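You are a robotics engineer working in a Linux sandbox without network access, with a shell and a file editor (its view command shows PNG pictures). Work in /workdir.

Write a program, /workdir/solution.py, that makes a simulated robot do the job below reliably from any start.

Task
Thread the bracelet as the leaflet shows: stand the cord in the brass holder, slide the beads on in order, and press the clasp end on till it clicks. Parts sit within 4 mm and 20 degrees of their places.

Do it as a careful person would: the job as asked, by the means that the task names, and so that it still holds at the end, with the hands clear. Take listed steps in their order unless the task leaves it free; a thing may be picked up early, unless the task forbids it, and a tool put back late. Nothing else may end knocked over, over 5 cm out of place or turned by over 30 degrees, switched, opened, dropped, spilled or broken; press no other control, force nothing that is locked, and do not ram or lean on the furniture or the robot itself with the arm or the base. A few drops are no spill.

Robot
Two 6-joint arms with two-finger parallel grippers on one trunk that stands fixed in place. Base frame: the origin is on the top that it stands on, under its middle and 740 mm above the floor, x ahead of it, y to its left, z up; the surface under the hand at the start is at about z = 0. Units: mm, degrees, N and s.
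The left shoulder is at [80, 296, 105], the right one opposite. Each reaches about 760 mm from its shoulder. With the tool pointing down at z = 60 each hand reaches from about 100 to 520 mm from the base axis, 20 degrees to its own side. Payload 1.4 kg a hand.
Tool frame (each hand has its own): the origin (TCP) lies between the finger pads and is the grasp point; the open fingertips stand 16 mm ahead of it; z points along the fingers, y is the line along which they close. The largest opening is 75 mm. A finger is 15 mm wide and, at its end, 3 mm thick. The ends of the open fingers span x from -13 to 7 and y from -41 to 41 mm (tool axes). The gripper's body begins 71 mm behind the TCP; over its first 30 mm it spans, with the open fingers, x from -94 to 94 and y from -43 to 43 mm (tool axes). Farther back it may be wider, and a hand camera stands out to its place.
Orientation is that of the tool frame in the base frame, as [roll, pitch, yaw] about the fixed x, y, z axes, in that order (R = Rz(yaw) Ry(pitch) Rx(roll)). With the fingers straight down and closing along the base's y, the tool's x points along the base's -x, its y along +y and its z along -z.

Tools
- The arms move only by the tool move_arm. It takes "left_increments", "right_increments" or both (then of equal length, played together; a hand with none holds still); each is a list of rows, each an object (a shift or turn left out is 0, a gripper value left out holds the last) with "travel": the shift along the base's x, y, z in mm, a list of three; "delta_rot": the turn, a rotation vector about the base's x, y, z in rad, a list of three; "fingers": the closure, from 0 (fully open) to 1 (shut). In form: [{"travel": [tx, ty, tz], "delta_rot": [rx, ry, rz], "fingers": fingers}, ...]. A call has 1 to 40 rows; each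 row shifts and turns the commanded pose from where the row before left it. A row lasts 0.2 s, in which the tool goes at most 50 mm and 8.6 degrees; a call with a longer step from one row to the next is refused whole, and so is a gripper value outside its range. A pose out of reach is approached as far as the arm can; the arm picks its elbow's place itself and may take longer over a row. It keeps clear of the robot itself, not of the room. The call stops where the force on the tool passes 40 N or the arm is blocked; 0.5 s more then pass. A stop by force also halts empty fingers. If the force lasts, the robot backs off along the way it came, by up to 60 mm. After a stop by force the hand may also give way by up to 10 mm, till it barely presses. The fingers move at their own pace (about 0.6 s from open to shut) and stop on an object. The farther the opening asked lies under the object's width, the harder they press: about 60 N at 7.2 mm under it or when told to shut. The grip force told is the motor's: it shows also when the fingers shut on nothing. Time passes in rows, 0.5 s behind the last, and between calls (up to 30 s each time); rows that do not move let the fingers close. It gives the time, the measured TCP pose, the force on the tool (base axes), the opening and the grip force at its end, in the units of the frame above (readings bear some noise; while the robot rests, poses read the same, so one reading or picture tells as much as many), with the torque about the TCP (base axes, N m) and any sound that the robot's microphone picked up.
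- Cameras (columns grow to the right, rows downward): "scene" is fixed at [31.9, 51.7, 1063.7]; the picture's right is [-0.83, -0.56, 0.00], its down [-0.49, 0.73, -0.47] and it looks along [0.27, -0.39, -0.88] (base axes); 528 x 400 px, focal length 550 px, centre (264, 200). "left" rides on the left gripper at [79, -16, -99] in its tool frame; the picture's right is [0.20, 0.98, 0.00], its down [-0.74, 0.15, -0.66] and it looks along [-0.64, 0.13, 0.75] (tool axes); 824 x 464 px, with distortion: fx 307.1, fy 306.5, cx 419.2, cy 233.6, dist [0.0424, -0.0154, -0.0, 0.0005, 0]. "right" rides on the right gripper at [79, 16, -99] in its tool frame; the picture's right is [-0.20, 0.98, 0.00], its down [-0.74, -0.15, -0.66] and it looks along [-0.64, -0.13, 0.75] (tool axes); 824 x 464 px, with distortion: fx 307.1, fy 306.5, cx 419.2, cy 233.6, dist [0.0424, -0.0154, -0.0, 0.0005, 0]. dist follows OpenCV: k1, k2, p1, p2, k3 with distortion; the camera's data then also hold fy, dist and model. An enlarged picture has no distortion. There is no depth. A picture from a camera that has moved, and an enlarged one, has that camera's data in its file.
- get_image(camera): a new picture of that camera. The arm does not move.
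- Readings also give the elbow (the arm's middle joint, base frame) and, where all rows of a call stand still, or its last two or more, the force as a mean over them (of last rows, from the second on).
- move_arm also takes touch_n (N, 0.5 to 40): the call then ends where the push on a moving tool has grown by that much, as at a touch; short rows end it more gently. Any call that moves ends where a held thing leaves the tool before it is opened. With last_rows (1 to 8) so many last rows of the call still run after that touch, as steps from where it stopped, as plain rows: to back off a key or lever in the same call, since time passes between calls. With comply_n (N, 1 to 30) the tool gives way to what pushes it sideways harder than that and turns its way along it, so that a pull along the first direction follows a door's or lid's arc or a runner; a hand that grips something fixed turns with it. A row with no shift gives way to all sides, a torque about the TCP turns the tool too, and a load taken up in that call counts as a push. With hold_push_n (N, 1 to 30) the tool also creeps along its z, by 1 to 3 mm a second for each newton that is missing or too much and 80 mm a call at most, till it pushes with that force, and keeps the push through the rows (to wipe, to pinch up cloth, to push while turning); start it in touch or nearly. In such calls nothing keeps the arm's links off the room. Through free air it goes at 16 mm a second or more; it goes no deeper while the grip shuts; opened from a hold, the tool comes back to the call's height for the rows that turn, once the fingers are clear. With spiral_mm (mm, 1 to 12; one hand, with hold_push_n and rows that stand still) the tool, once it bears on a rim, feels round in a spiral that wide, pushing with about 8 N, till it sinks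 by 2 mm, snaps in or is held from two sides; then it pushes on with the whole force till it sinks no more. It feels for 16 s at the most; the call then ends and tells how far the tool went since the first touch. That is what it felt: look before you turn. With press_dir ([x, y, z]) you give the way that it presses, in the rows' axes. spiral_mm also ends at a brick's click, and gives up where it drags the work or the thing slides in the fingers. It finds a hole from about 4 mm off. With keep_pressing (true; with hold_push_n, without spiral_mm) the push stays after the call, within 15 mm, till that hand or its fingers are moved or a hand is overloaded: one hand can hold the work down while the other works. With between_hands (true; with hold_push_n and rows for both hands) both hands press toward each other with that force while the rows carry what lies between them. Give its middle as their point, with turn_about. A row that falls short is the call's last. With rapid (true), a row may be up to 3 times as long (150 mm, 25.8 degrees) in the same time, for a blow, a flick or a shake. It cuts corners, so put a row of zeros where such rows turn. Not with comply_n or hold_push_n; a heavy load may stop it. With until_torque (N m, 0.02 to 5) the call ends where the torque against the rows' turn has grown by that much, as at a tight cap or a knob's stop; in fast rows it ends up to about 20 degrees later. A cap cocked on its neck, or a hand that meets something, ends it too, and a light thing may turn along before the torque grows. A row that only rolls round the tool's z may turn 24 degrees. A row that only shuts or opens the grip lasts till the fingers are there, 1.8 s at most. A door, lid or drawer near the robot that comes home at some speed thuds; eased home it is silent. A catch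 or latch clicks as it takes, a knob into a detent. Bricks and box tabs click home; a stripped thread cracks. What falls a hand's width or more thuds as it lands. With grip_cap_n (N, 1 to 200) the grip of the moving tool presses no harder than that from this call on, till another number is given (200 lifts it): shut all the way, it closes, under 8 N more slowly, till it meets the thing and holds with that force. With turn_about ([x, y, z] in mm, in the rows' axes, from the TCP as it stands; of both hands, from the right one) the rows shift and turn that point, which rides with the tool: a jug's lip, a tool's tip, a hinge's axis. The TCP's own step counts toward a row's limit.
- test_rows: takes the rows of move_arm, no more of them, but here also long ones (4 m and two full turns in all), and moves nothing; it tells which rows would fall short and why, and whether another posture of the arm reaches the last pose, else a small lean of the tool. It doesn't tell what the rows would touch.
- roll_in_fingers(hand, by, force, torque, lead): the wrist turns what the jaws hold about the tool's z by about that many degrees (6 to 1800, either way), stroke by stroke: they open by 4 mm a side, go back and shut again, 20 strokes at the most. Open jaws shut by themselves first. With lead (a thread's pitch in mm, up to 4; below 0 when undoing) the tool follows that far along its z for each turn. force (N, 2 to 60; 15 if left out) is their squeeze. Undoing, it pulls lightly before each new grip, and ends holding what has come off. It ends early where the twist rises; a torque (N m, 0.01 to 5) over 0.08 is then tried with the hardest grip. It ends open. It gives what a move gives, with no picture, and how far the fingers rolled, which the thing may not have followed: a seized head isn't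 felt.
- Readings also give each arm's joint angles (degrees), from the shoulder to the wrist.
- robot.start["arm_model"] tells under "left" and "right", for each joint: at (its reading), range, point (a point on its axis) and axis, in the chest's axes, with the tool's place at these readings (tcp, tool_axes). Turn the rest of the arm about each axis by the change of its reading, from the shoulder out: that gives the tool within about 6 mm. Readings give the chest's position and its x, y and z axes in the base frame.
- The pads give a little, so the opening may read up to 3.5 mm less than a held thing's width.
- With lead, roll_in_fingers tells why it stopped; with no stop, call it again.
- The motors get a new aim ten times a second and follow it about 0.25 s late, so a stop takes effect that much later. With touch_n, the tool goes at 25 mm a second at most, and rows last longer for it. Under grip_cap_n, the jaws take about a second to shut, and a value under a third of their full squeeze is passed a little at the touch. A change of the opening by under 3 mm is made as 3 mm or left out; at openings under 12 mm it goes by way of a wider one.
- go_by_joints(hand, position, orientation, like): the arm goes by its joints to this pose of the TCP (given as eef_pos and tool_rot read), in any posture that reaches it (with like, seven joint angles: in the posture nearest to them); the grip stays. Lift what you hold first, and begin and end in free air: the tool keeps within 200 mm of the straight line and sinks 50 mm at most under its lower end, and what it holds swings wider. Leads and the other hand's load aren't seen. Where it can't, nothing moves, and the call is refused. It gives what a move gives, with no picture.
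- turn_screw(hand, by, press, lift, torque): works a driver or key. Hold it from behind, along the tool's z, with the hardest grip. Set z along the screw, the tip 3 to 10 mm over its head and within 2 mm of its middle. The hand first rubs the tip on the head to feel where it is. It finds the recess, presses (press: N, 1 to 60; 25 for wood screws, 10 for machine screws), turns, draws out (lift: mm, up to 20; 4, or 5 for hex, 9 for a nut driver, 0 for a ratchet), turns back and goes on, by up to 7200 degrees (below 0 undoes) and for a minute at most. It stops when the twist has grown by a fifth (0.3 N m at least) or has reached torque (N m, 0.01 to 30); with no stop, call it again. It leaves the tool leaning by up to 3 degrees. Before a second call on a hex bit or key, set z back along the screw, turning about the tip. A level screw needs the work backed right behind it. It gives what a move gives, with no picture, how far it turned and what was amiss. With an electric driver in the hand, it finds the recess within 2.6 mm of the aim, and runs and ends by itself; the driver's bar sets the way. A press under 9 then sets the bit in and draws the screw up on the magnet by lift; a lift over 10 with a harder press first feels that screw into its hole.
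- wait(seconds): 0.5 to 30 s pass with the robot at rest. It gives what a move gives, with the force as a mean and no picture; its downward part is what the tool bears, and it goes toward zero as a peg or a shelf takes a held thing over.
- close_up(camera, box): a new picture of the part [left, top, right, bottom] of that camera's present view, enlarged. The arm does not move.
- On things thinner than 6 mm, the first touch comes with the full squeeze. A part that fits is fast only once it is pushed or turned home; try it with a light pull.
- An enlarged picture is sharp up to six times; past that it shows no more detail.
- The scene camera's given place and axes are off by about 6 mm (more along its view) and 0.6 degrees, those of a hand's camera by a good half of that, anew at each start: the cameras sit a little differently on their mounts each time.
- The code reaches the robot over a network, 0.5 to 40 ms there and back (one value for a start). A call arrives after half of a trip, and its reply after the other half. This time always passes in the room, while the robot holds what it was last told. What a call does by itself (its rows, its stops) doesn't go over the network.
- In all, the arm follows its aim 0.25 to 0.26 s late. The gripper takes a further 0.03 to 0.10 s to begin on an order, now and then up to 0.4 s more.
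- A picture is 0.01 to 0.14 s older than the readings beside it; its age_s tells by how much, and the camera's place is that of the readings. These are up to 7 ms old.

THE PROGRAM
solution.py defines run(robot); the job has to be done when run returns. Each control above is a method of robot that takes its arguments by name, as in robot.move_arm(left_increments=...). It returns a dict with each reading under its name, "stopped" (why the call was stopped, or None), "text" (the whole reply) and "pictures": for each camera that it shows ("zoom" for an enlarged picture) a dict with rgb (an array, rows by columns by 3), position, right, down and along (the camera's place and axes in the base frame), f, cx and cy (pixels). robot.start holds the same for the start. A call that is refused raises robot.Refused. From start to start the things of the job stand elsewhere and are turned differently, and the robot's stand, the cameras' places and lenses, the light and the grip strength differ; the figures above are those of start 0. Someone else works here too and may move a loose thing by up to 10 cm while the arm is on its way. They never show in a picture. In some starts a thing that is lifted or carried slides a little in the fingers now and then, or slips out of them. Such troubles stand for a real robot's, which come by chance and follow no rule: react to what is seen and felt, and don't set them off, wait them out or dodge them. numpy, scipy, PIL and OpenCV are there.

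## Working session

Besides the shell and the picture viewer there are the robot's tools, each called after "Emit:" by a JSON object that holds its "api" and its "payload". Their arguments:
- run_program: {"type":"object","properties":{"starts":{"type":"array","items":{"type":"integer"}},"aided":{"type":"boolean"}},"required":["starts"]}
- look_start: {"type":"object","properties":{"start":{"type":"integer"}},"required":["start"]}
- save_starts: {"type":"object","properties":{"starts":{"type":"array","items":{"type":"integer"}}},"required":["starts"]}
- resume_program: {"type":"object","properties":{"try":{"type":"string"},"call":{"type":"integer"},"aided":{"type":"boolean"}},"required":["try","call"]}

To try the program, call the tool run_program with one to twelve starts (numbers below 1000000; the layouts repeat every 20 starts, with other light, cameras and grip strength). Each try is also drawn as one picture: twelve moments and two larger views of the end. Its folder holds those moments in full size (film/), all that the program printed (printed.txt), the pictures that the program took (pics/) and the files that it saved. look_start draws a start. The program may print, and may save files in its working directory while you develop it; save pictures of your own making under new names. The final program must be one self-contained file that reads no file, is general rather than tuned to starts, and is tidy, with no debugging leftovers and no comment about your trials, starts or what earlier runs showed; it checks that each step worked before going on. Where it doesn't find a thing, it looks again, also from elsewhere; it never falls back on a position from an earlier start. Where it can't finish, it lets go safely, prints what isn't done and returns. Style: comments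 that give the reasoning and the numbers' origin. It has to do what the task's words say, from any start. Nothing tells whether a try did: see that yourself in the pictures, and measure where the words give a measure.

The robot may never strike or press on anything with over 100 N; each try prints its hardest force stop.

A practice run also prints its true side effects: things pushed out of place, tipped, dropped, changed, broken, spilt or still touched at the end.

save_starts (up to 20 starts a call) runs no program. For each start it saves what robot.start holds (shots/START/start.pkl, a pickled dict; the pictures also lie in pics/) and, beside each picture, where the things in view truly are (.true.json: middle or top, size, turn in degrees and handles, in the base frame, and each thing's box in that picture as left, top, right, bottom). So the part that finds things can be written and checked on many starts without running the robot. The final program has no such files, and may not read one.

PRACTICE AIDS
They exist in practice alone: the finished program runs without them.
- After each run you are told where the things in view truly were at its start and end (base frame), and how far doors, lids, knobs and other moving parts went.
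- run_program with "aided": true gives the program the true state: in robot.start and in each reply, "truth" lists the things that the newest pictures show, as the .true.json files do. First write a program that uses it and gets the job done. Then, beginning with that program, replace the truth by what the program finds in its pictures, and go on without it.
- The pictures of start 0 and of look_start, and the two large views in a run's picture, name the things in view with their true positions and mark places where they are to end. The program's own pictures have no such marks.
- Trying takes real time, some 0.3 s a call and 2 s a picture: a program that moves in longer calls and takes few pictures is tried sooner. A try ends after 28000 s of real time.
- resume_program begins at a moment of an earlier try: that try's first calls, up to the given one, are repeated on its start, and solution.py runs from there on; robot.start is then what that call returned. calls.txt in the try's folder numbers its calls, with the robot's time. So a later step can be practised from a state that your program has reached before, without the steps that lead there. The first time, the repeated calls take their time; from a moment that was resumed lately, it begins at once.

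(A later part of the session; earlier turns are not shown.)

```bash
cd /workdir && cat p3.py | sed -n 1,420p
```

```text
def distinct(finds, apart):
    """The finds (merit, pose, ...), best first, less those that lie close to a better one."""
    kept = []
    for find in sorted(finds, key=lambda find: -find[0]):
        if all(np.linalg.norm(find[1].p - other[1].p) > apart for other in kept):
            kept.append(find)
    return kept


def flat_things(view, shape, swing):
    """Where on the bench a wooden shape may stand, turned up to swing degrees from crosswise.

    Returns (merit, pose); a merit is 2 for an outline that is there in full and 1 for half of it."""
    wood = view.woody()
    top, rough = wood.overhead(np.array([320, -200, 10]), 480, 3), []
    for x, y in itertools.product((190, 330, 470), range(-500, 201, 140)):
        poses = [Pose((x, y, 0), turn_z(yaw - 90)) for yaw in range(-swing, swing + 1, 7)]
        rough += top.search(shape, poses, 75)[:1]
    found = []
    for score, pose in distinct(rough, 40)[:4]:
        pose, share = wood.fit(shape, pose, 8, 5, (8, 6, 4, 3, 2, 2))
        found.append((score + share, Pose(pose.p * [1, 1, 0], aligned(pose.R, Z))))
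    return [find for find in found if find[0] > 1.15]


def locate(view, shape, guess, reach, swing):
    """The pose of a wooden shape within reach (mm) and swing (degrees) of the guess, or None.

    A part of the outline cannot tell how the shape is tilted; with no swing, only its place is sought."""
    # A tray's inner and outer edges lie 7 mm apart, and differ only in which side the wood is on.
    is_tray = shape is TRAY
    wood = view.woody(signed=is_tray)
    top = wood.overhead(guess.p + 10 * Z, 110 + reach, 2 if swing else 0.7)
    poses = [Pose(guess.p, turn_z(yaw) @ guess.R) for yaw in range(-swing, swing + 1, 4)]
    for score, pose in top.search(shape, poses, reach)[:1]:
        if is_tray:
            pose = wood.coarse(pose.p, 1.5).fit(shape, pose, 10, 5, (16, 16, 12, 12, 8, 6))[0]
        pose, share = wood.match(shape, pose, *((10, 5) if swing else (3, 0.4)), 1)
        in_view = view.shows(view.project(pose(shape.outline(pose.inv()(view.pose.p))[0]))).mean()
        if (score > 0.25 and share > (0.75 if is_tray else 0.6) and in_view > (0.55 if swing else 0.15)
                and pose.R[2, 2] > 0.985):
            # Grey edges are the sharper ones, except among a tray's many rims.
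            return pose if is_tray else view.fit(shape, pose, 2.5, 2 if swing else 0.4, (3, 2, 2))[0]
    return None


def fingertip_error(views, hand_poses):
    """How far the camera sits from its given place (tool axes), told by the open fingertips.

    The dark fingers keep their place while the background changes, so the brightest of several
    pictures shows them against something light."""
    eye, rays = (hand_poses[0].inv() @ views[0].pose).p, []
    steps = np.arange(10, -10, -0.05)
    for side in (-1, 1):
        tip = np.array([7, side * 39.2, 16])
        patch = tip + steps[:, None, None] * unit(np.cross(Y, tip - eye)) + steps[None, :, None] * Y
        red = np.max([view.sample(view.project(pose(patch)))[..., 0] for view, pose in zip(views, hand_poses)], 0)
        dark, light = np.percentile(red, (4, 70))
        _, labels, stats, _ = cv2.connectedComponentsWithStats((red < 0.55 * dark + 0.45 * light).astype('u1'))
        finger = 1 + stats[1:, cv2.CC_STAT_AREA].argmax()
        row = stats[finger, cv2.CC_STAT_TOP]
        ray = patch[row, int(np.flatnonzero(labels[row + 20] == finger).mean())] - eye
        rays.append(ray / np.hypot(ray[0], ray[2]))
    distance = 78.4 / (rays[1][1] - rays[0][1])
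    return np.array([7, 0, 16]) - distance * (rays[0] + rays[1]) / 2 - eye


def extent(kind, R, direction):
    """A bead's size along a direction."""
    return 2 * abs(direction @ R) @ KINDS[kind][0].half


def named_like(kind, R, like):
    """Of the turns under which a bead looks the same, the one nearest to like. The clasp end has a top."""
    flips = ((1, 1, 1), (-1, -1, 1), (1, -1, -1), (-1, 1, -1))[:2 if kind == 'clasp' else 4]
    return max((R * flip for flip in flips), key=lambda S: np.trace(S @ like.T))


def capped_end_ahead(view, pose):
    """The pose of a clasp end that lies on its side, turned so that its groove, 2 to 5 mm from
    the open end, is where the picture shows it."""
    along = np.arange(-6, 6.1, 0.25)
    across = np.cross(pose.R[:, 2], Z) * np.array([-2, 0, 2])[:, None, None]
    back = pose(along[:, None] * Z) + across + extent('clasp', pose.R, Z) / 2 * Z
    slope = abs(np.diff(view.sample(view.project(back)).sum(2))).sum(0)
    return pose if slope[:16].sum() > slope[-16:].sum() else Pose(pose.p, turn_z(180) @ pose.R)


def bead_grip(kind, bead, heading, lean):
    """The tool's pose for a bead: the fingertips' near corner just behind and below its middle."""
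    R = axes_for(heading, lean)
    below = min(extent(kind, bead.R, Z) / 2 - 1.5, 5.5)
    corner = bead.p - polar(heading, 2.5 + max(0, LEAN - lean) / 13) - below * Z
    lowest = min(0, (R @ [-11.7, 0, 0])[2])
    return Pose(corner - lowest * Z - R @ [7, 0, 16], R)


def pinched(kind, held):
    """The pads centre a bead and turn it square to themselves."""
    for_threading = axes_for(0, LEAN).T @ turn_z(-90)
    return Pose(held.p * [1, 0, 1], named_like(kind, aligned(held.R, Y), for_threading))


def opening_for(kind, held):
    """The fingers' opening to come down round a bead: 5 mm to spare on each side."""
    return extent(kind, aligned(held.R, Y), Y) + 10


def finger_ends(opening):
    """Points (tool axes) on the last 12 mm of the open fingers."""
    return [(x, side * (opening / 2 + out), z) for x in (-5, 1, 7) for side in (-1, 1) for out in (0, 3) for z in (4, 16)]


def upright_lean(held):
    """The tool's lean at which the held thing stands upright."""
    return np.degrees(np.arctan2(-held.R[0, 2], -held.R[2, 2]))


def fit_for_threading(held):
    """Whether the tool could bring the bead, held so, over the cord's tip."""
    return held.R[1, 0] < -0.9 and LEAN - 4 < upright_lean(held) < 45


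def cord_grip(place, lean):
    """The lowest grip that keeps the gripper's body 12 mm or more over the cord's top."""
    R = axes_for(bearing(place.R[:, 1]), lean)
    return Pose(place.p + (146 - 0.8 * lean) * Z - R @ CORD_GRIP, R)


def hanging(foot):
    """The pose, in the tool's frame, of a cord that runs from that foot up through the pads."""
    up = unit(CORD_GRIP - foot)
    across = unit(np.cross(up, -Y))
    return Pose(foot, np.array([np.cross(across, up), across, up]).T)


class Aim:
    """How far ahead of a hole (mm) to aim. One camera tells depth only to about a millimetre,
    but errs much alike from look to look; so each hit and each miss teaches something."""

    OFFSETS = np.arange(-4, 4.1, 0.2)

    def __init__(self, play, expected):
        self.play, self.belief = play, np.exp(-0.5 * ((self.OFFSETS - expected) / 1.3) ** 2)

    def chance(self, offset):
        return 0.03 + 0.9 / (1 + ((self.OFFSETS - offset) / self.play) ** 4)

    def best(self):
        return max(self.OFFSETS, key=lambda offset: self.belief @ self.chance(offset))

    def learn(self, offset, hit):
        self.belief *= self.chance(offset) if hit else 1 - self.chance(offset)
        if hit:
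            # The next bead will sit a little differently in the fingers.
            self.belief = gaussian_filter1d(self.belief, 3)
        self.belief /= self.belief.sum()


class Job:
    def __init__(self, robot):
        self.hand = Hand(robot)
        self.white = np.ones(3)
        self.holder = self.block = self.tip = None
        self.trays, self.beads = [], []
        self.loose = [*ORDER, 'blue', 'copper']  # the beads that are not on the cord
        self.last_seen = {}  # by kind: where a bead was before it went missing
        self.missed = set()  # the kinds that are looked for on their sides as well as upright
        self.refuted = []  # the places where a close look did not bear out a find
        self.stack = HOLDER_FLOOR + FOOT_HEIGHT  # where the next bead will come to rest
        self.load = None  # the kind of the bead last taken up, and its pose in the tool's frame
        self.tip_looks = 0
        # Against the light leaflet the dark cord looks a little thinner, and so farther, than it is.
        self.aim = Aim(1.3, -1.0)

    # Finding things

    def take_stock(self):
        self.survey()
        for tray in self.trays:
            self.scan(tray.p)

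    def survey(self):
        """Swings round close to the base; finds holder, trays and block, and checks the camera."""
        hand, views, tips, poses = self.hand, [], [], []
        hand.open(75)
        first = hand.joints[0]
        for azimuth in [first] + [a for a in (0, 35, 70) if abs(a - first) > 15]:
            if hand.travel(hand.lookout(azimuth)):
                views.append(hand.look())
                if hand.mount is hand.given_mount:
                    tips.append(hand.look(hand.pose([7, 0, 16]), 65))
                    poses.append(hand.pose)
        if tips:
            error = fingertip_error(tips, poses)
            hand.mount = hand.mount.moved(error * (np.linalg.norm(error) < 12))
            # Most of what is seen is the grey bench, which gives the camera's colour cast.
            pixels = np.vstack([view.smooth[::4, ::4].reshape(-1, 3) for view in views])
            pixels = pixels[(pixels.sum(1) > 250) & (pixels.max(1) < 250)]
            self.white = np.median(pixels / pixels.mean(1, keepdims=True), 0)
        # A finger may hide a thing from all of those places.
        for azimuth, radius, lean in ((17, 200, 15), (52, 200, 15), (-15, 150, -5), (52, 150, -5)):
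            if self.read_layout(views):
                return
            if hand.travel(hand.lookout(azimuth, radius, lean)):
                views.append(hand.look())
        if not self.read_layout(views):
            raise GiveUp('holder, cord and both trays were not all found')

    def read_layout(self, views):
        def best(shape, swing, apart, not_near=()):
            finds = distinct([find for view in views for find in flat_things(view, shape, swing)], apart)
            return [pose for _, pose in finds if all(np.linalg.norm(pose.p - other.p) > 75 for other in not_near)]

        self.trays = best(TRAY, 91, 100)[:2]
        if self.tip:
            return len(self.trays) == 2
        holders = best(HOLDER, 21, 60, self.trays)[:1]
        # Seen from afar, the holder's brass and a tray's corner both look much like the block.
        blocks = best(BLOCK, 49, 40, self.trays + holders)[:1]
        if holders:
            self.note_holder(holders[0])
        if blocks:
            self.block, self.hand.cord = blocks[0], blocks[0].p
        return len(self.trays) == 2 and holders and blocks

    def note_holder(self, holder):
        # The bench stands about square to the robot: up to 6 degrees of a skew are the wrist's error.
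        skew = bearing(holder.R[:, 1])
        self.holder, self.hand.bench = holder, Pose(holder.p, turn_z(skew - np.clip(skew, -6, 6) - 90))

    def level_on(self, view, shape, guess, reach, swing=8):
        """Finds a flat thing again and levels the frame, and the view, on it; returns its pose or None."""
        seen = locate(view, shape, guess, reach, swing)
        if seen is not None:
            seen = self.hand.level(seen)
            view.pose = self.hand.pose @ self.hand.mount
        return seen

    def level_near(self, view, point):
        """Levels on the tray at that point, if there is one. What was noted in it moves along
        with its new pose; returns that move."""
        for i in np.argsort([np.linalg.norm(tray.p - point) for tray in self.trays]):
            tray = self.trays[i]
            seen = self.level_on(view, TRAY, tray, 45) if np.linalg.norm(tray.p - point) < 130 else None
            if seen is not None:
                self.trays[i], move = seen, seen @ tray.inv()
                self.beads = [(merit, move @ pose if np.linalg.norm(pose.p - tray.p) < 95 else pose, kind)
                              for merit, pose, kind in self.beads]
                return move
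        return Pose()

    def ground(self, points, beads=()):
        """The height of what is known to be under each point: bench, tray, holder, block or bead."""
        things = [(tray, half, top) for tray in self.trays for half, top in (((78, 59), 14), ((71, 52), 4))]
        things += [(self.holder, (55, 35), 8), (self.holder, (20, 17), HOLDER_TOP), (self.block, (30, 30), 22)]
        things += [(Pose(pose.p, turn_z(bearing(pose.R[:, 0]))), (10, 8.5), 2 * pose.p[2]) for _, pose, _ in beads]
        heights = np.zeros(np.shape(points)[:-1])
        for thing, half, top in things:
            heights = np.where((abs(thing.inv()(points)[..., :2]) < half).all(-1), top, heights)
        return heights

    def kind_of(self, view, shape, pose):
        """The kind of bead that has this shape and the colour seen inside it, or None."""
        hue, saturation = view.colour(shape, pose, self.white)
        for kind, (its_shape, its_hue, (least, most)) in KINDS.items():
            if its_shape is shape and least <= saturation <= most and (
                    its_hue is None or abs((hue - its_hue + 180) % 360 - 180) < 11):
                return kind
        return None

    def beads_at(self, view, spot, reach, least=1.5, likely=RESTS[0]):
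        """The beads that rest within reach (mm) of a spot of felt or bench, as (merit, pose, kind).

        A bead in full view has a merit of about 2; corners and shadows come to 1.4 or so."""
        top, finds = view.overhead(spot + 7 * Z, reach + 25, 0.5), []
        for shape in dict.fromkeys(KINDS[kind][0] for kind in self.loose):
            has_top = shape is KINDS['clasp'][0]
            may_lie = any(KINDS[kind][0] is shape for kind in self.missed)
            for rest in RESTS[:3 + has_top if may_lie else 1]:
                middle, pointing = spot + abs(rest[2]) @ shape.half * Z, has_top and abs(rest[2, 2]) < 0.5
                poses = [Pose(middle, turn_z(yaw) @ rest) for yaw in range(0, 360 if pointing else 180, 15)]
                for score, guess in top.search(shape, poses, reach, texture=0.7)[:2]:
                    kind = score > 0.5 and self.kind_of(view, shape, guess)
                    # Ribs and studs may lead a wide fit astray, so a narrow one is tried too.
                    for reaches in [(6, 4, 3, 2), (3, 3, 2)] * bool(kind):
                        pose, share = view.match(shape, guess, (4, 4, 3), (1.5, 1.5, 10), 0.3, reaches=reaches)
                        scores = view.coarse(pose.p, 0.35).search(shape, [pose], 0, texture=0.7)
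                        doubt = 0.1 * (abs(rest[2]) @ abs(likely[2]) < 0.5) + abs(pose.p[2] - middle[2]) / 100
                        pose = Pose(pose.p, aligned(pose.R, Z))
                        finds += [(1.5 * score + 0.5 * share - doubt,
                                   capped_end_ahead(view, pose) if pointing else pose, kind) for score, _ in scores]
        return [find for find in distinct(finds, 12) if find[0] > least]

    def scan(self, point):
        """Looks over the 170 mm round a point from above, and notes the beads there."""
        hand = self.hand
        azimuth, distance = bearing(point - hand.model.base), np.hypot(*(point - hand.model.base)[:2])

        def awkwardness(radius, lean, height):
            # The camera is 90 mm behind the fingers and 80 above them; its view is free of the
            # fingers about 21 degrees off the tool's axis. Lower down it sees less at once.
            off_axis = np.degrees(np.arctan2(distance - radius + 90, height + 80)) - lean
            return abs(off_axis - 21) + abs(radius + 30 - distance) / 10 + (170 - height) / 8

        hand.open(75)
        stands = itertools.product((150, 180, 220, 260), (0, 5, 10, 15), (170, 115))
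        lookouts = (hand.lookout(azimuth, *stand) for stand in sorted(stands, key=lambda stand: awkwardness(*stand)))
        if not any(hand.room(lookout) > 15 and hand.travel(lookout) for lookout in lookouts):
            return
        view = hand.look(point, 170)
        self.level_near(view, point)
        tiles = [point + (x, y, 3) for x, y in itertools.product(range(-72, 73, 36), repeat=2)]
        finds = [find for tile in tiles if view.shows(view.project(tile)) for find in self.beads_at(view, tile, 21)]
        # What is seen on the cord, or in line with it, is no loose bead.
        finds = [find for find in finds if find[1].p[2] < 25 and np.hypot(*(find[1].p - self.holder.p)[:2]) > 25]
        finds = [(merit - 0.2 * sum(np.linalg.norm(pose.p - place) < 15 for place in self.refuted), pose, kind)
                 for merit, pose, kind in finds]
        finds = [find for find in finds if find[0] > 1.5]
        others = [bead for bead in self.beads if all(np.linalg.norm(bead[1].p - find[1].p) > 14 for find in finds)]
        self.beads = distinct(finds + others, 14)

    def find(self, kind):
        """A loose bead of that kind: a known one, else looked for round its last place, then all over."""
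        def places():
            last = self.last_seen.get(kind)
            if last is not None:
                yield last
            yield from [tray.p for tray in self.trays]
            self.missed.add(kind)
            if last is not None:
                yield from [last + polar(azimuth, 110) for azimuth in range(0, 360, 60)]
            self.survey()
            yield from [tray.p for tray in self.trays]
            yield from [self.holder((right, behind, 0)) for behind in (-70, 60, -200) for right in range(-280, 281, 140)]

        for place in itertools.chain([None], places()):
            if place is not None:
                self.scan(place * [1, 1, 0])
            for bead in self.beads:
                if bead[2] == kind:
                    self.beads.remove(bead)
                    return bead[1]
        raise GiveUp(f'no loose {kind} bead was found')

    def in_hand(self, view, shape, held):
        """Where a bead sits in the tool's frame; the pads leave it free only to slide and pivot on them."""
        def past_finger(points):
            return points[:, 1] < shape.half[0] - 1.5

        view, fits = view.within(self.hand.pose), []
        across = unit(np.cross(Y, held.p - view.pose.p))
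        guesses = [held.moved(slide * across, Y * np.radians(pivot))
                   for slide in np.arange(-7, 7.1, 0.7) for pivot in range(-30, 31, 10)]
        ranked = view.coarse(held.p, 0.3).search(shape, guesses, 0.2, past_finger)
        for _, guess in [(0, held)] + distinct(ranked, 1)[:3]:
            guess = Pose(guess.p * [1, 0, 1], guess.R)
            pose, share = view.match(shape, guess, (0.8, 0.3, 0.8), (0.7, 1.5, 0.7), 0.2, past_finger)
            # Of two poses that fit about as well, that nearer to the last known one is likelier.
            change = np.linalg.norm(pose.p - held.p) / 40 + np.linalg.norm(rotvec(pose.R @ held.R.T)) / 3
            fits.append((share - change, pose))
        return max(fits, key=lambda fit: fit[0])[1]

    # The cord

    def cord_lean(self):
        """As upright as the wrist allows on the whole way, for the camera to keep the foot in view."""
        for lean in range(15, 46, 2):
            way = cord_grip(self.block, lean).moved(24 * Z), cord_grip(self.holder, lean).moved(42 * Z)
            if all(self.hand.model.solve(self.hand.as_read(pose), 4) is not None for pose in way):
                return lean
        raise GiveUp('the cord is out of reach')

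    def take_cord(self):
        """Grips the cord by its narrow sides; returns the pose of its foot in the tool's frame."""
        hand = self.hand
        for _ in range(5):
            hand.open(45)
            if not hand.travel(cord_grip(self.block, self.cord_lean()).moved(10 * Z - 80 * self.block.R[:, 1])):
                raise GiveUp('there is no clear way to the cord')
            for back, reach, swing in ((40, 60, 16), (0, 20, 16), (0, 10, 0)):
                block = self.level_on(hand.look(self.block.p + 15 * Z, 70 + 2 * reach), BLOCK, self.block, reach, swing)
                if block is None:
                    break
                self.block, hand.cord = block, block.p
                if swing:
                    lean = self.cord_lean()
                    hand.go(cord_grip(block, lean).moved(5 * Z - back * block.R[:, 1]))
            else:
                hand.creep(CORD_GRIP, cord_grip(block, lean)(CORD_GRIP), 1)
                hand.close(30)
                block = self.level_on(hand.look(block.p + 15 * Z, 80), BLOCK, block, 6, 0) or block
                if 8 < hand.width < 11:
                    hand.holding, hand.cord = hand.width, None
                    return hanging(hand.pose.inv()(block.p + BLOCK_FLOOR * Z))
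                hand.open(45)
            hand.move(-60 * self.block.R[:, 1])
            self.survey()
        raise GiveUp('the cord could not be gripped')

    def stand_cord(self):
        hand = self.hand
        held = self.take_cord()

        def above_socket(gap):
            return self.holder.moved((HOLDER_TOP + gap) * Z)

        def near_foot(points):
            return held.inv()(hand.pose.inv()(points))[:, 2] < 60

        # Out of the block's 16 mm socket; the arm can lift it higher only nearer to its base.
        hand.move(24 * Z, pace=8)
        hand.move(18 * Z + 25 * unit((hand.model.base - hand.pose.p) * [1, 1, 0]), pace=15)
        # Short of the socket the whole holder is in view.
        for back in (25 + upright_lean(held), 40 + upright_lean(held)):
            hand.go(above_socket(16).moved(-back * self.holder.R[:, 1]) @ held.inv(), pace=15)
            holder = self.level_on(hand.look(self.holder.p + 25 * Z, 140), HOLDER, self.holder, 50)
            if holder is not None:
```

```bash
cd /workdir && cat p3.py | sed -n 420,744p
```

```text
            if holder is not None:
                break
        else:
            raise GiveUp('the holder is not where it was seen')
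        self.note_holder(holder)
        aim, ahead, hand.heard = Aim(0.9, 0), holder.R[:, 1], ''
        for _ in range(10):
            hand.go(above_socket(15) @ held.inv(), pace=10)
            for gap in (7, 0.5):
                view = hand.look(self.holder.p + 35 * Z, 75)
                self.holder = self.level_on(view, HOLDER, self.holder, 12, 0) or self.holder
                foot = view.coarse(self.holder.p, 0.4).search(CORD, [hand.pose @ held], 15, near_foot)[0][1]
                held = hanging(hand.pose.inv()(view.match(CORD, foot, 0.5, 1, 0.2, near_foot)[0].p))
                hand.creep(held.p, above_socket(gap).p + aim.best() * ahead, 0.4 + gap / 20)
            offset = (hand.pose(held.p) - self.holder.p) @ ahead
            hand.lower(hand.pose(held.p)[2] - HOLDER_FLOOR - 1)
            if hand.pose(held.p)[2] < HOLDER_FLOOR + 6:
                break
            aim.learn(offset, False)
            hand.move(8 * Z)
        else:
            raise GiveUp('the cord would not go into the holder')
        snapped = self.press(CORD_GRIP)
        hand.cord = self.holder.p
        hand.move(-80 * ahead)
        if not snapped:
            raise GiveUp('the foot of the cord did not snap into the holder')
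        self.learn_tip()

    def press(self, point):
        """Presses what stands between the fingers straight down, ever harder, and lets go of it.

        Returns whether it was heard to snap home. It does so only if it is square to its seat;
        if not, it settles while it is let go, and is gripped and pressed anew."""
        hand, start = self.hand, self.hand.pose
        for _ in range(4):
            hand.close(60)
            snapped = hand.push(point, np.arange(3, 40, 2.5), lambda: bool(re.search('snap|click', hand.heard)))
            hand.open(36)
            if snapped:
                return True
            hand.go(start.moved(6 * Z))
            hand.creep(point, start(point), 1)
        return False

    def learn_tip(self):
        """From behind the cord's tip, in the posture for threading, levels on the holder."""
        hand = self.hand
        self.tip = self.holder.moved((HOLDER_FLOOR + CORD_LENGTH) * Z)
        R = axes_for(bearing(self.holder.R[:, 1]), LEAN)
        if not hand.travel(Pose(self.tip.p - 75 * self.holder.R[:, 1] + 10 * Z, R)):
            raise GiveUp('the tip of the cord is out of reach')
        holder = self.level_on(hand.look(self.holder.p + 15 * Z, 110), HOLDER, self.holder, 30)
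        if holder is None:
            raise GiveUp('the holder is not seen from above')
        self.holder, self.tip = holder, holder.moved((HOLDER_FLOOR + CORD_LENGTH) * Z)
        self.high_frame, self.station = (hand.tilt, hand.rise), hand.pose
        if not self.see_tip(hand.look(self.tip.p - 8 * Z, 50), 12, 25):
            raise GiveUp('the cord does not stand in the holder')

    def see_tip(self, view, reach, length):
        """Measures the cord's tip by its top length (mm); returns whether it was seen."""
        def keep(points):
            return points[:, 2] > self.tip.p[2] - length

        for score, pose in view.coarse(self.tip.p, 0.4).search(TIP, [self.tip], reach, keep):
            pose, share = view.match(TIP, pose, 4, 1, 0.2, keep)
            if score + share > 1.1:
                # Across the picture each look is exact; along the ray it is averaged with earlier ones.
                self.tip_looks = min(self.tip_looks + 1, 5)
                ray = unit(pose.p - view.pose.p)
                place = pose.p - ray * ((pose.p - self.tip.p) @ ray) * (1 - 1 / self.tip_looks)
                self.tip = Pose(place, self.tip.R)
                return True
        return False

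    # The beads

    def grips(self, kind, bead):
        """The tool's poses that could take a bead, best first.

        Best is the grip for threading. Near the wall, the arm's own base or another bead, or for
        one that has fallen over, there are only makeshift ones, and it has to be set down again."""
        ways = []
        for across, askew, lean in itertools.product([*bead.R.T[:2], *-bead.R.T[:2]], (0, 15, -15),
                                                     (LEAN, 15, 3, -10, -25, *LEANS)):
            if abs(across[2]) < 0.5:
                grip = bead_grip(kind, bead, bearing(across) + 90 + askew, lean)
                held, room = pinched(kind, grip.inv() @ bead), self.hand.room(grip, grip.moved(50 * Z))
                left_tilted = abs(upright_lean(held) - np.clip(upright_lean(held), *LEANS))
                twist = abs((bearing(grip.R[:, 1]) - bearing(bead.p - self.hand.model.base) + 90) % 360 - 180)
                fingers = grip(finger_ends(opening_for(kind, held)))
                crowded = np.mean(self.ground(fingers, self.beads) > np.maximum(fingers[:, 2], bead.p[2]))
                cost = (10 * (not fit_for_threading(held)) + 4 * (askew != 0) + abs(lean - LEAN) / 15
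                        + twist / 30 + left_tilted / 2 + 2 * max(0, 22 - room) + 200 * crowded)
                ways += [(cost, grip)] * int(room > 3)
        return [grip for _, grip in sorted(ways, key=lambda way: way[0])]

    def approach(self, grip):
        """Goes to 50 mm over a grip, if the grip itself, with 3 mm to spare, is in reach too."""
        inward = unit((self.hand.model.base - grip.p) * [1, 1, 0])
        return self.hand.travel(grip.moved(50 * Z), [grip.moved(3 * inward - Z)])

    def see_again(self, kind, bead, reach):
        """A close look for a bead within reach (mm) of where it was seen; its pose or None."""
        view, spot = self.hand.look(bead.p, 20 + 2 * reach), bead.p - extent(kind, bead.R, Z) / 2 * Z
        # Known to be there, it may be fainter than a new find. Its depth may be some mm off.
        finds = [find for rise in (0, -4, 4) for find in self.beads_at(view, spot + rise * Z, reach, 1.3, bead.R)]
        for _, pose, seen in distinct(finds, 12):
            if seen == kind:
                # Which way a fallen clasp end points was told better from straight above.
                turns = [named_like(kind, R, bead.R) for R in (pose.R, turn_z(180) @ pose.R)]
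                return Pose(pose.p, max(turns, key=lambda R: np.trace(R @ bead.R.T)))
        return None

    def pick(self, kind):
        """Takes up a bead of that kind; returns its pose in the tool's frame."""
        hand, bead, hindered = self.hand, self.find(kind), []
        for _ in range(10):
            grip = next((grip for grip in self.grips(kind, bead)
                         if all(np.linalg.norm(rotvec(grip.R @ R.T)) > 0.4 for R in hindered) and self.approach(grip)), None)
            if grip is None:
                raise GiveUp(f'the {kind} bead is out of reach')
            held = grip.inv() @ bead
            opening = opening_for(kind, held)
            hand.open(opening)
            bead = self.level_near(hand.look(), bead.p) @ bead
            for above, reach in ((14, 25), (0, 8), (0, 5)):
                seen = self.see_again(kind, bead, reach)
                if seen is None or np.linalg.norm(rotvec(seen.R @ bead.R.T)) > np.radians(15):
                    break
                bead = seen
                if above:
                    hand.go(bead.moved(above * Z) @ held.inv(), pace=12)
                elif not hand.creep(held.p, bead.p, 1):
                    hindered.append(grip.R)
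                    break
            else:
                hand.close(18)
                # The pads give by about 1 mm. The width also tells on which side a fallen bead lies.
                for quarter in (0, 90):
                    held = pinched(kind, hand.pose.inv() @ bead @ Pose(R=turn_z(quarter)))
                    if abs(extent(kind, held.R, Y) - 1 - hand.width) < 2:
                        hand.holding, self.load = hand.width, (kind, held)
                        hand.move(55 * Z, pace=15)
                        return held
                hand.open(opening)
            hand.move(max(0, 65 - hand.pose.p[2]) * Z)
            if seen is None:
                self.last_seen[kind] = bead.p
                self.refuted.append(bead.p)
            bead = seen or self.find(kind)
        raise GiveUp(f'the {kind} bead could not be gripped')

    def free_places(self):
        """Bare places on the bench, nearest first, at an easy distance from the arm's base."""
        patch = np.array(list(itertools.product(range(-30, 31, 6), range(-30, 31, 6), [0])))
        places = [self.holder((right, behind, 0)) for right in range(-220, 301, 20) for behind in range(-200, 81, 20)]
        places = [place for place in places if 235 < np.linalg.norm(place - self.hand.model.base) < 440
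                  and not self.ground(place + patch, self.beads).any()]
        return sorted(places, key=lambda place: np.linalg.norm(place - self.hand.pose.p))

    def set_down(self, kind, held):
        """Stands the held bead on the bench, where it can then be taken in the grip for threading.

        One that had fallen over is left with a tilt of some 17 degrees, from which it rights itself."""
        hand = self.hand
        short = turn(Y * np.radians(upright_lean(held) - np.clip(upright_lean(held), *LEANS)))
        for place, twist in itertools.product(self.free_places(), (0, -35, 35, -60, 60)):
            heading = bearing(place - hand.model.base) + twist
            bead = Pose(place + KINDS[kind][0].half[2] * Z, turn_z(heading - 90))
            if hand.room(bead_grip(kind, bead, heading, LEAN)) < 28:
                continue
            for flip in (0, 180):
                R = bead.R @ turn_z(flip) @ held.R.T @ short
                tool = Pose(bead.p - R @ held.p, R)
                if hand.room(tool.moved(8 * Z)) > 18 and self.approach(tool):
                    self.level_near(hand.look(), place)
                    hand.go(tool.moved(16 * Z), pace=12)
                    hand.lower(35)
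                    self.beads.insert(0, (2, Pose(hand.pose(held.p), bead.R), kind))
                    hand.open(hand.width + 12)
                    hand.move(55 * Z)
                    return
        raise GiveUp(f'there is no room to set the {kind} bead down')

    def to_station(self):
        """Goes behind the cord's tip, and takes up the frame that was levelled there.

        The bead stays low for as long as it can, so that it does not bounce far if it is lost."""
        self.hand.tilt, self.hand.rise = self.high_frame
        self.hand.travel(self.station.moved(-15 * self.tip.R[:, 1] - 135 * Z))
        if not self.hand.travel(self.station):
            raise GiveUp('there is no clear way to the tip of the cord')

    def onto_cord(self, kind, held):
        """Brings the held bead over the tip and down onto it; False if it has to be gripped anew."""
        hand, shape = self.hand, KINDS[kind][0]
        ahead = self.tip.R[:, 1]

        def above_tip(gap):
            return self.tip.moved((gap + shape.half[2]) * Z) @ held.inv()

        self.to_station()
        hand.heard = ''
        for _ in range(6):
            hand.go(above_tip(15))
            for gap, next_gap in ((15, 7), (7, 0.5)):
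                view = hand.look(self.tip.p + (gap / 2 + shape.half[2] - 7) * Z, gap + 2 * shape.half[2] + 20)
                held = self.in_hand(view, shape, held)
                self.load = kind, held
                if not (fit_for_threading(held) and self.see_tip(view, 10, 14)):
                    break
                mouth = held(-shape.half[2] * Z)
                hand.creep(mouth, self.tip.p + next_gap * Z + self.aim.best() * ahead, 0.5 + next_gap / 20)
            else:
                offset = (hand.pose(mouth) - self.tip.p) @ ahead
                hand.lower(hand.pose(mouth)[2] - self.tip.p[2] + 8)
                on = hand.pose(mouth)[2] < self.tip.p[2] - 4
                self.aim.learn(offset, on)
                if on:
                    return True
            hand.move(8 * Z)
            if not fit_for_threading(held):
                break
        hand.move(-45 * ahead)
        return False

    def back_off(self):
        """Opens the fingers and draws them back from round the cord."""
        self.hand.open(50)
        self.hand.move(-50 * self.tip.R[:, 1])
        self.hand.go(self.station)

    def see_shaft(self, view):
        """Finds the cord sideways by its brown, 17 to 57 mm under the tip, where it stays bare to
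        the end. Returns how far off it is; the wrist's play alone may account for 7 mm."""
        offsets = np.arange(-20, 20.1, 0.5)[:, None] * self.tip.R[:, 0]
        band = self.tip.p - np.arange(17, 58, 4)[:, None, None] * Z + offsets
        brown = np.median(view.woody().sample(view.project(band))[..., 0], 0)
        return offsets[gaussian_filter1d(brown, 7).argmax()]

    def bare_down_to(self):
        """Seen from the station: the height down to which the shaft is bare."""
        view = self.hand.look((self.holder.p + self.tip.p) / 2 + 20 * Z, 220)
        heights = np.arange(self.tip.p[2] - 4, HOLDER_TOP, -0.5)
        up = (self.tip.p + self.see_shaft(view) - self.holder.p) / self.tip.p[2]
        face = self.holder.p + heights[:, None] * up - 2.9 * self.tip.R[:, 1]
        colours = np.log(view.sample(view.project(face)[None])[0] + 10)
        shaft = np.median(colours[abs(heights - 172) < 20], 0)
        covered = gaussian_filter1d(np.linalg.norm(colours - shaft, axis=1), 2) > 0.45
        return heights[covered.argmax()]

    def is_on(self, kind):
        if kind == 'clasp':
            return self.bare_down_to() > self.tip.p[2] - 8
        return self.bare_down_to() > self.stack + KINDS[kind][0].half[2]

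    def thread(self, kind):
        """Slides a bead of that kind onto the cord; one that is lost on the way is sought and taken again."""
        hand = self.hand
        for _ in range(10):
            try:
                held = self.pick(kind)
                if not (fit_for_threading(held) and self.onto_cord(kind, held)):
                    self.set_down(*self.load)
                    continue
                # The clasp end stays on the tip; a bead is led down a little, and slides on by itself.
                hand.lower(0 if kind == 'clasp' else 25)
            except Slipped:
                pass
            place = hand.pose.p
            if np.linalg.norm(place - self.tip.p) < 60:
                self.back_off()
                if self.is_on(kind):
                    self.stack += 2 * KINDS[kind][0].half[2]
                    self.loose.remove(kind)
                    return
            self.last_seen[kind] = place
            self.missed.add(kind)
            hand.move(max(0, 65 - hand.pose.p[2]) * Z)
        raise GiveUp(f'the {kind} bead could not be threaded')

    def close_clasp(self):
        """Grips the clasp end, which has settled on the tip with its middle level with it, and presses it home."""
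        hand = self.hand
        grip = bead_grip('clasp', self.tip, bearing(self.tip.R[:, 1]), LEAN)
        middle = grip.inv()(self.tip.p)
        hand.go(grip.moved(8 * Z), pace=12)
        hand.creep(middle, self.tip.p + self.see_shaft(hand.look(self.tip.p - 30 * Z, 80)), 1)
        snapped = self.press(middle)
        self.back_off()
        if not (snapped and self.is_on('clasp')):
            raise GiveUp('the clasp end did not click on')

    def withdraw(self):
        """Sets down whatever is still held, and draws the hand back from the work."""
        hand = self.hand
        if hand.holding and self.load:
            with contextlib.suppress(GiveUp):
                self.set_down(*self.load)
        if hand.holding:
            # The cord, which stands on its own foot, or a bead that has no better place.
            hand.lower(hand.pose.p[2])
            hand.open(hand.width + 20)
            hand.move(55 * Z if self.load else 80 * unit(hand.pose.R[:, 0] * [1, 1, 0]))
        hand.travel(hand.lookout(hand.joints[0]))


def run(robot):
    job = Job(robot)
    steps = [('find the parts', job.take_stock), ('stand the cord in the holder', job.stand_cord)]
    steps += [(f'put on the {kind}', lambda kind=kind: job.thread(kind)) for kind in ORDER]
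    steps += [('press the clasp end home', job.close_clasp)]
    try:
        while steps:
            steps[0][1]()
            steps.pop(0)
        print('The bracelet is threaded and its clasp end has clicked.')
    except (GiveUp, Slipped, robot.Refused) as reason:
        print(f'Stopped, as {reason}. Not done:', '; '.join(name for name, _ in steps))
    try:
        job.withdraw()
    except (GiveUp, Slipped, robot.Refused) as reason:
        print(f'The hand is not drawn back, as {reason}.')
```

```bash
cd /workdir && cat p2.py
```

```text
class GiveUp(Exception):
    """The job cannot go on; the text tells why."""


class Slipped(Exception):
    """What the fingers held has left them."""


def axes_for(heading, lean):
    """Tool axes: fingers down, leaning toward heading (degrees), closing across it."""
    return turn_z(heading) @ turn(-Y * np.radians(lean)) @ np.diag([-1, 1, -1])


def polar(azimuth, radius):
    return radius * turn_z(azimuth) @ X


def row_between(a, b):
    return {'travel': (b.p - a.p).tolist(), 'delta_rot': rotvec(b.R @ a.R.T).tolist()}


class Kinematics:
    """The right arm, from the model that the robot gives of itself."""

    MOVING = [0, 1, 3, 4, 5, 6]  # the third of the seven listed joints is a dummy
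    STIFFNESS = np.array([80, 80, 80, 10, 10, 10])  # N m/rad, from how each yields to a load

    def __init__(self, start):
        model = start['arm_model']['right']
        chest = Pose(start['chest position'], np.transpose(start['chest axes']))
        self.at, self.range, points, axes = (np.array(model[key])[self.MOVING]
                                             for key in ('at', 'range', 'point', 'axis'))
        self.points, self.axes = chest(points), unit(axes @ chest.R.T)
        self.tool = chest @ Pose(model['tcp'], Rotation.from_matrix(np.transpose(model['tool_axes'])).as_matrix())
        self.base = self.points[0] * [1, 1, 0]

    def forward(self, joints):
        """The tool's pose, and each joint's point and axis."""
        link, points, axes = Pose(), [], []
        for point, axis, angle in zip(self.points, self.axes, np.radians(joints - self.at)):
            points.append(link(point))
            axes.append(link.R @ axis)
            R = turn(axis * angle)
            link = link @ Pose(point - R @ point, R)
        return link @ self.tool, np.array(points), np.array(axes)

    def solve(self, pose, spare=2):
        """Joint angles, elbow up and spare degrees short of every limit; None if there are none."""
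        azimuth = bearing(pose.p - self.base)
        joints = np.array([azimuth, 10, 90, 60, 90, (azimuth - bearing(pose.R[:, 1]) + 270) % 360 - 180])
        for _ in range(50):
            tool, points, axes = self.forward(joints)
            error = np.r_[pose.p - tool.p, 200 * rotvec(pose.R @ tool.R.T)]
            if abs(error).max() < 0.05:
                room = np.minimum(joints - self.range[:, 0], self.range[:, 1] - joints)
                return joints if room.min() >= spare else None
            J = np.vstack([np.cross(axes, tool.p - points).T, 200 * axes.T])
            step = np.degrees(np.linalg.solve(J.T @ J + 25 * np.eye(6), J.T @ error))
            joints = joints + step * min(1, 20 / abs(step).max())
        return None


class Hand:
    """The right hand and its camera.

    The motors' readings are some degrees off the truth. Hence poses are kept in a frame that is
    levelled anew at each place (see level), and whatever must be exact is measured in the same
    picture, or the same posture, as the thing it has to meet."""

    # Boxes round the fingers, the body and the camera (tool axes, low and high corner).
    BOXES = np.array([[(-40, -40, -71), (10, 40, 16)], [(-94, -43, -110), (10, 43, -71)],
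                      [(10, 0, -125), (103, 37, -88)]])
    # The arm is soft, about 1 mm a newton: trailing its aim by so many mm is a light touch, and
    # more than friction can account for.
    TOUCH = 7

    def __init__(self, robot):
        self.robot, self.model = robot, Kinematics(robot.start)
        self.tilt, self.rise = np.eye(3), 0.0
        self.holding, self.heard = 0, ''  # the width of what is held; the sounds so far
        self.bench = None  # the holder's pose, which tells where wall, leaflet and loom are
        self.cord = None  # where the cord stands
        self.note(robot.start)
        self.given_mount = self.read.inv() @ View(robot.start['pictures']['right']).pose
        self.mount = self.given_mount

    def note(self, reply):
        self.read = Pose(reply['right_eef_pos'],
                         Rotation.from_euler('xyz', reply['right_tool_rot'], degrees=True).as_matrix())
        self.joints = np.array(reply['right_joint angles'])[Kinematics.MOVING]
        self.width = reply['right_width']
        self.heard += str(reply.get('heard', ''))

    def levelled(self, read):
        return Pose(read.p + self.rise * Z, self.tilt @ read.R)

    def as_read(self, pose):
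        return Pose(pose.p - self.rise * Z, self.tilt.T @ pose.R)

    @property
    def pose(self):
        return self.levelled(self.read)

    def level(self, seen):
        """Corrects the frame by a thing known to stand flat on the bench; returns its new pose."""
        upright = turn(np.cross(seen.R[:, 2], Z))
        place = self.pose.p + upright @ (seen.p - self.pose.p)
        self.tilt, self.rise = upright @ self.tilt, self.rise - place[2]
        return Pose(place * [1, 1, 0], upright @ seen.R)

    def look(self, point=None, span=0):
        """A picture; with a point, enlarged so that span (mm) about it fills the height."""
        if point is None:
            picture = self.robot.get_image(camera='right')['pictures']['right']
        else:
            wide = self.robot.start['pictures']['right']
            size = np.array(wide['rgb'].shape[1::-1])
            x, y, depth = (self.pose @ self.mount).inv()(point)
            k = wide['f'] / max(depth, 1)
            half = size / 2 * np.clip(k * span / size[1], 1 / 6, 1)
            middle = np.clip([wide['cx'] + k * x, wide['cy'] + k * y], half, size - half)
            box = [int(round(edge)) for edge in (*(middle - half), *(middle + half))]
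            picture = self.robot.close_up(camera='right', box=box)['pictures']['zoom']
        view = View(picture)
        self.read = view.pose @ self.given_mount.inv()
        view.pose = self.pose @ self.mount
        return view

    def send(self, rows, **options):
        """Plays the rows; returns whether they ran to their end."""
        for first in range(0, len(rows), 40):
            reply = self.robot.move_arm(right_increments=rows[first:first + 40], **options)
            self.note(reply)
            if self.holding and reply['stopped']:
                self.note(self.robot.wait(seconds=1))
            if self.width < self.holding - 4:
                self.holding = 0
                raise Slipped('the part slipped from the fingers')
            if reply['stopped']:
                return False
        return True

    def move(self, shift, spin=np.zeros(3), pace=25):
        """A straight move from where the last one ended, at most pace mm and 6 degrees a row."""
        count = int(max(np.linalg.norm(shift) / pace, np.degrees(np.linalg.norm(spin)) / 6)) + 1
        row = {'travel': (shift / count).tolist(), 'delta_rot': (spin / count).tolist()}
        return self.send([row] * count + [{}])

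    def go(self, goal, pace=25):
        """Goes straight to the goal; friction may leave it 2 or 3 mm short."""
        self.move(goal.p - self.pose.p, rotvec(goal.R @ self.pose.R.T), pace)

    def creep(self, point, goal, within):
        """Brings a point of the tool down to the goal, and to within so many mm of it sideways.

        The joints stick for 1 to 3 mm and then jump, unless they are kept moving one way. So the
        hand sinks all along, the more slowly the farther it is off, and steers in small steps.
        Returns False if something stops it more than 4 mm short."""
        aim = self.pose.p[2]
        for _ in range(30):
            error = goal - self.pose(point)
            off, left, lag = np.hypot(*error[:2]), -error[2], self.pose.p[2] - aim
            if lag > self.TOUCH:
                self.move((lag - 2) * Z)
                return left < 4
            if left < 0.6 and off < within:
                break
            sink = (np.clip(left / 3, 1, 4) if off < within + left / 6 else 0.3) * (left > 0.6)
            steer = error[:2] * min(0.8, (0.7 + off / 3) / (off + 1e-9))
            if not self.move(np.r_[steer, -sink]):
                return False
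            aim -= sink
        return True

    def open(self, width):
        self.holding = 0
        self.send([{'fingers': 1 - width / 75}])

    def close(self, force):
        self.send([{'fingers': 1}, {}], grip_cap_n=force)

    def lower(self, depth):
        """Goes down by depth (mm), or to a light touch, which is taken back; returns how far it got."""
        start, sunk, lag = self.pose.p[2], 0, 0
        while lag < self.TOUCH and sunk < depth - 1:
            step = np.clip(depth - sunk, 2, 3)
            self.move(-step * Z)
            lag, sunk = lag + step - (start - self.pose.p[2] - sunk), start - self.pose.p[2]
        if lag > 3:
            self.move((lag - 2) * Z)
        return sunk

    def push(self, point, forces, done):
        """Pushes straight down at a point of the tool with each force (N) in turn, until done().

        A plain downward aim would bend the soft wrist and shove the work sideways. So each joint
        is aimed off by just the angle that its share of the force will bend it back."""
        start, joints = self.read, self.joints
        _, points, axes = self.model.forward(joints)
        lever = np.cross(axes, start(point) - points)[:, 2] / 1000
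        aim, aims = self.model.forward(joints)[0], []
        shift, spin = np.zeros(3), np.zeros(3)
        for force in forces:
            aims.append(aim)
            aim = self.model.forward(joints - np.degrees(lever * force / Kinematics.STIFFNESS))[0]
            aim = aim.moved(shift, spin)
            if not self.send([row_between(aims[-1], aim), {}, {}]):
                return done()
            if done():
                break
            # What the model misses shows as a sideways or turning drift, and is fed back.
            drift = rotvec(start.R @ self.read.R.T)
            aside = (start(point) - self.read(point)) * [1, 1, 0] - np.cross(drift, self.read.R @ point)
            shift, spin = shift + 0.6 * aside, spin + 0.6 * drift
        back = [aim] + aims[::-1]
        self.send([row_between(a, b) for a, b in zip(back, back[1:])] + [{}])
        return done()

    def clearance(self, joints):
        """How far (mm) the arm stays from the standing cord and from what bounds the bench."""
        read, points, axes = self.model.forward(joints)
        tool, gap = self.levelled(read), np.inf
        # Balls round the elbow, the forearm and the wrist's motors.
        outward = axes[4] * np.sign(axes[4] @ (points[4] - points[5]))
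        balls = np.array([points[2], (points[2] + points[3]) / 2, points[3], points[4] + 22 * outward, points[5]])
        radii = np.array([55, 45, 45, 39, 39])
        if self.cord is not None:
            rod = self.cord * [1, 1, 0] + np.arange(20, 220, 10)[:, None] * Z
            local = tool.inv()(rod)[:, None]
            outside = np.maximum(0, np.maximum(self.BOXES[:, 0] - local, local - self.BOXES[:, 1]))
            gap = min(np.linalg.norm(outside, axis=2).min() - 8,
                      (np.linalg.norm(rod[:, None] - balls, axis=2) - radii).min() - 12)
        if self.bench is not None:
            corners = tool([c for box in self.BOXES for c in itertools.product(*box.T)])
            gap = min(gap, 2 * (corners[8:, 2].min() - 14))  # body and camera stay over the trays' walls
            for places, radius in ((corners, 0), (balls, radii)):
                # From the holder: the wall is 345 mm to the right, the loom's parts (135 high)
                # begin 350 mm to the left, the leaflet leans back from 145 mm behind.
                right, behind, up = self.bench.inv()(places).T
                bounds = [345 - right, np.maximum(350 + right, up - 135), 145 + 0.25 * up - behind]
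                gap = min(gap, np.min(bounds - np.array(radius)))
        return gap

    def lookout(self, azimuth, radius=180, lean=5, height=170):
        """A pose drawn in toward the arm's base, where it can swing past everything on the bench."""
        return self.levelled(Pose(self.model.base + polar(azimuth, radius) + height * Z, axes_for(azimuth, lean)))

    def room(self, *poses):
        """The least clearance (mm) at these poses; below zero if one is out of reach."""
        postures = [self.model.solve(self.as_read(pose)) for pose in poses]
        return min(-np.inf if joints is None else self.clearance(joints) for joints in postures)

    def route(self, goal, then=()):
        """Rows of a clear way to the goal, from which the poses in then can be reached; or None."""
        if self.room(goal, *then) < 3:
            return None
        start, end = self.joints, self.model.solve(self.as_read(goal))
        wanted = min(25, self.clearance(start), self.clearance(end)) - 3
        floor = min(55, self.pose.p[2], goal.p[2]) - 5
        # Straight, or else drawn in toward the base at either end, or both, and no farther than need be.
        vias = [[]]
        for stand in [(230, LEAN, 90), (205, LEAN, 90)] * bool(self.holding) + [(230, 10), (180, 10)]:
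            first, last = (self.model.solve(self.as_read(self.lookout(joints[0], *stand))) for joints in (start, end))
            vias += [[last], [first], [first, last]]
        for margin, via in itertools.product((wanted, min(wanted, 10)), vias):
            stops = [start, *via, end]
            # Steps of 3.5 degrees at the shoulder and 6 at the wrist stay within a row's limits.
            path = [start] + [joints for a, b in zip(stops, stops[1:]) for joints in np.linspace(
                a, b, int(max(abs(b - a)[:3].max() / 3.5, abs(b - a)[3:].max() / 6)) + 2)[1:]]
            poses = [self.model.forward(joints)[0] for joints in path]
            if min(pose.p[2] for pose in poses) + self.rise < floor or min(map(self.clearance, path)) < margin:
                continue
            # Only the robot knows whether the hand would meet its own body.
            probe = poses[:-1:len(poses) // 25 + 2] + [poses[-1]] + [self.as_read(pose) for pose in then]
            verdict = self.robot.test_rows(right_increments=[row_between(*ab) for ab in zip(probe, probe[1:])])
            if 'every row is in reach' in verdict['text']:
                return self.rows_along(poses)
            short = re.search(r'row (\d+)', verdict['text'])
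            if short and int(short[1]) >= len(probe) - 1 - len(then):
                return None
        return None

    @staticmethod
    def rows_along(poses):
        rows = []
        for row in map(row_between, poses, poses[1:]):
            count = int(max(np.linalg.norm(row['travel']) / 45, np.linalg.norm(row['delta_rot']) / 0.14)) + 1
            rows += [{key: [x / count for x in value] for key, value in row.items()}] * count
        return rows + [{}]

    def travel(self, goal, then=()):
        """Goes to the goal by a clear way; returns False if there is none."""
        rows = self.route(goal, then)
        if rows is None:
            return False
        if not self.send(rows) or np.linalg.norm(self.pose.p - goal.p) > 25:
            raise GiveUp('the arm was stopped on its way')
        return True
```

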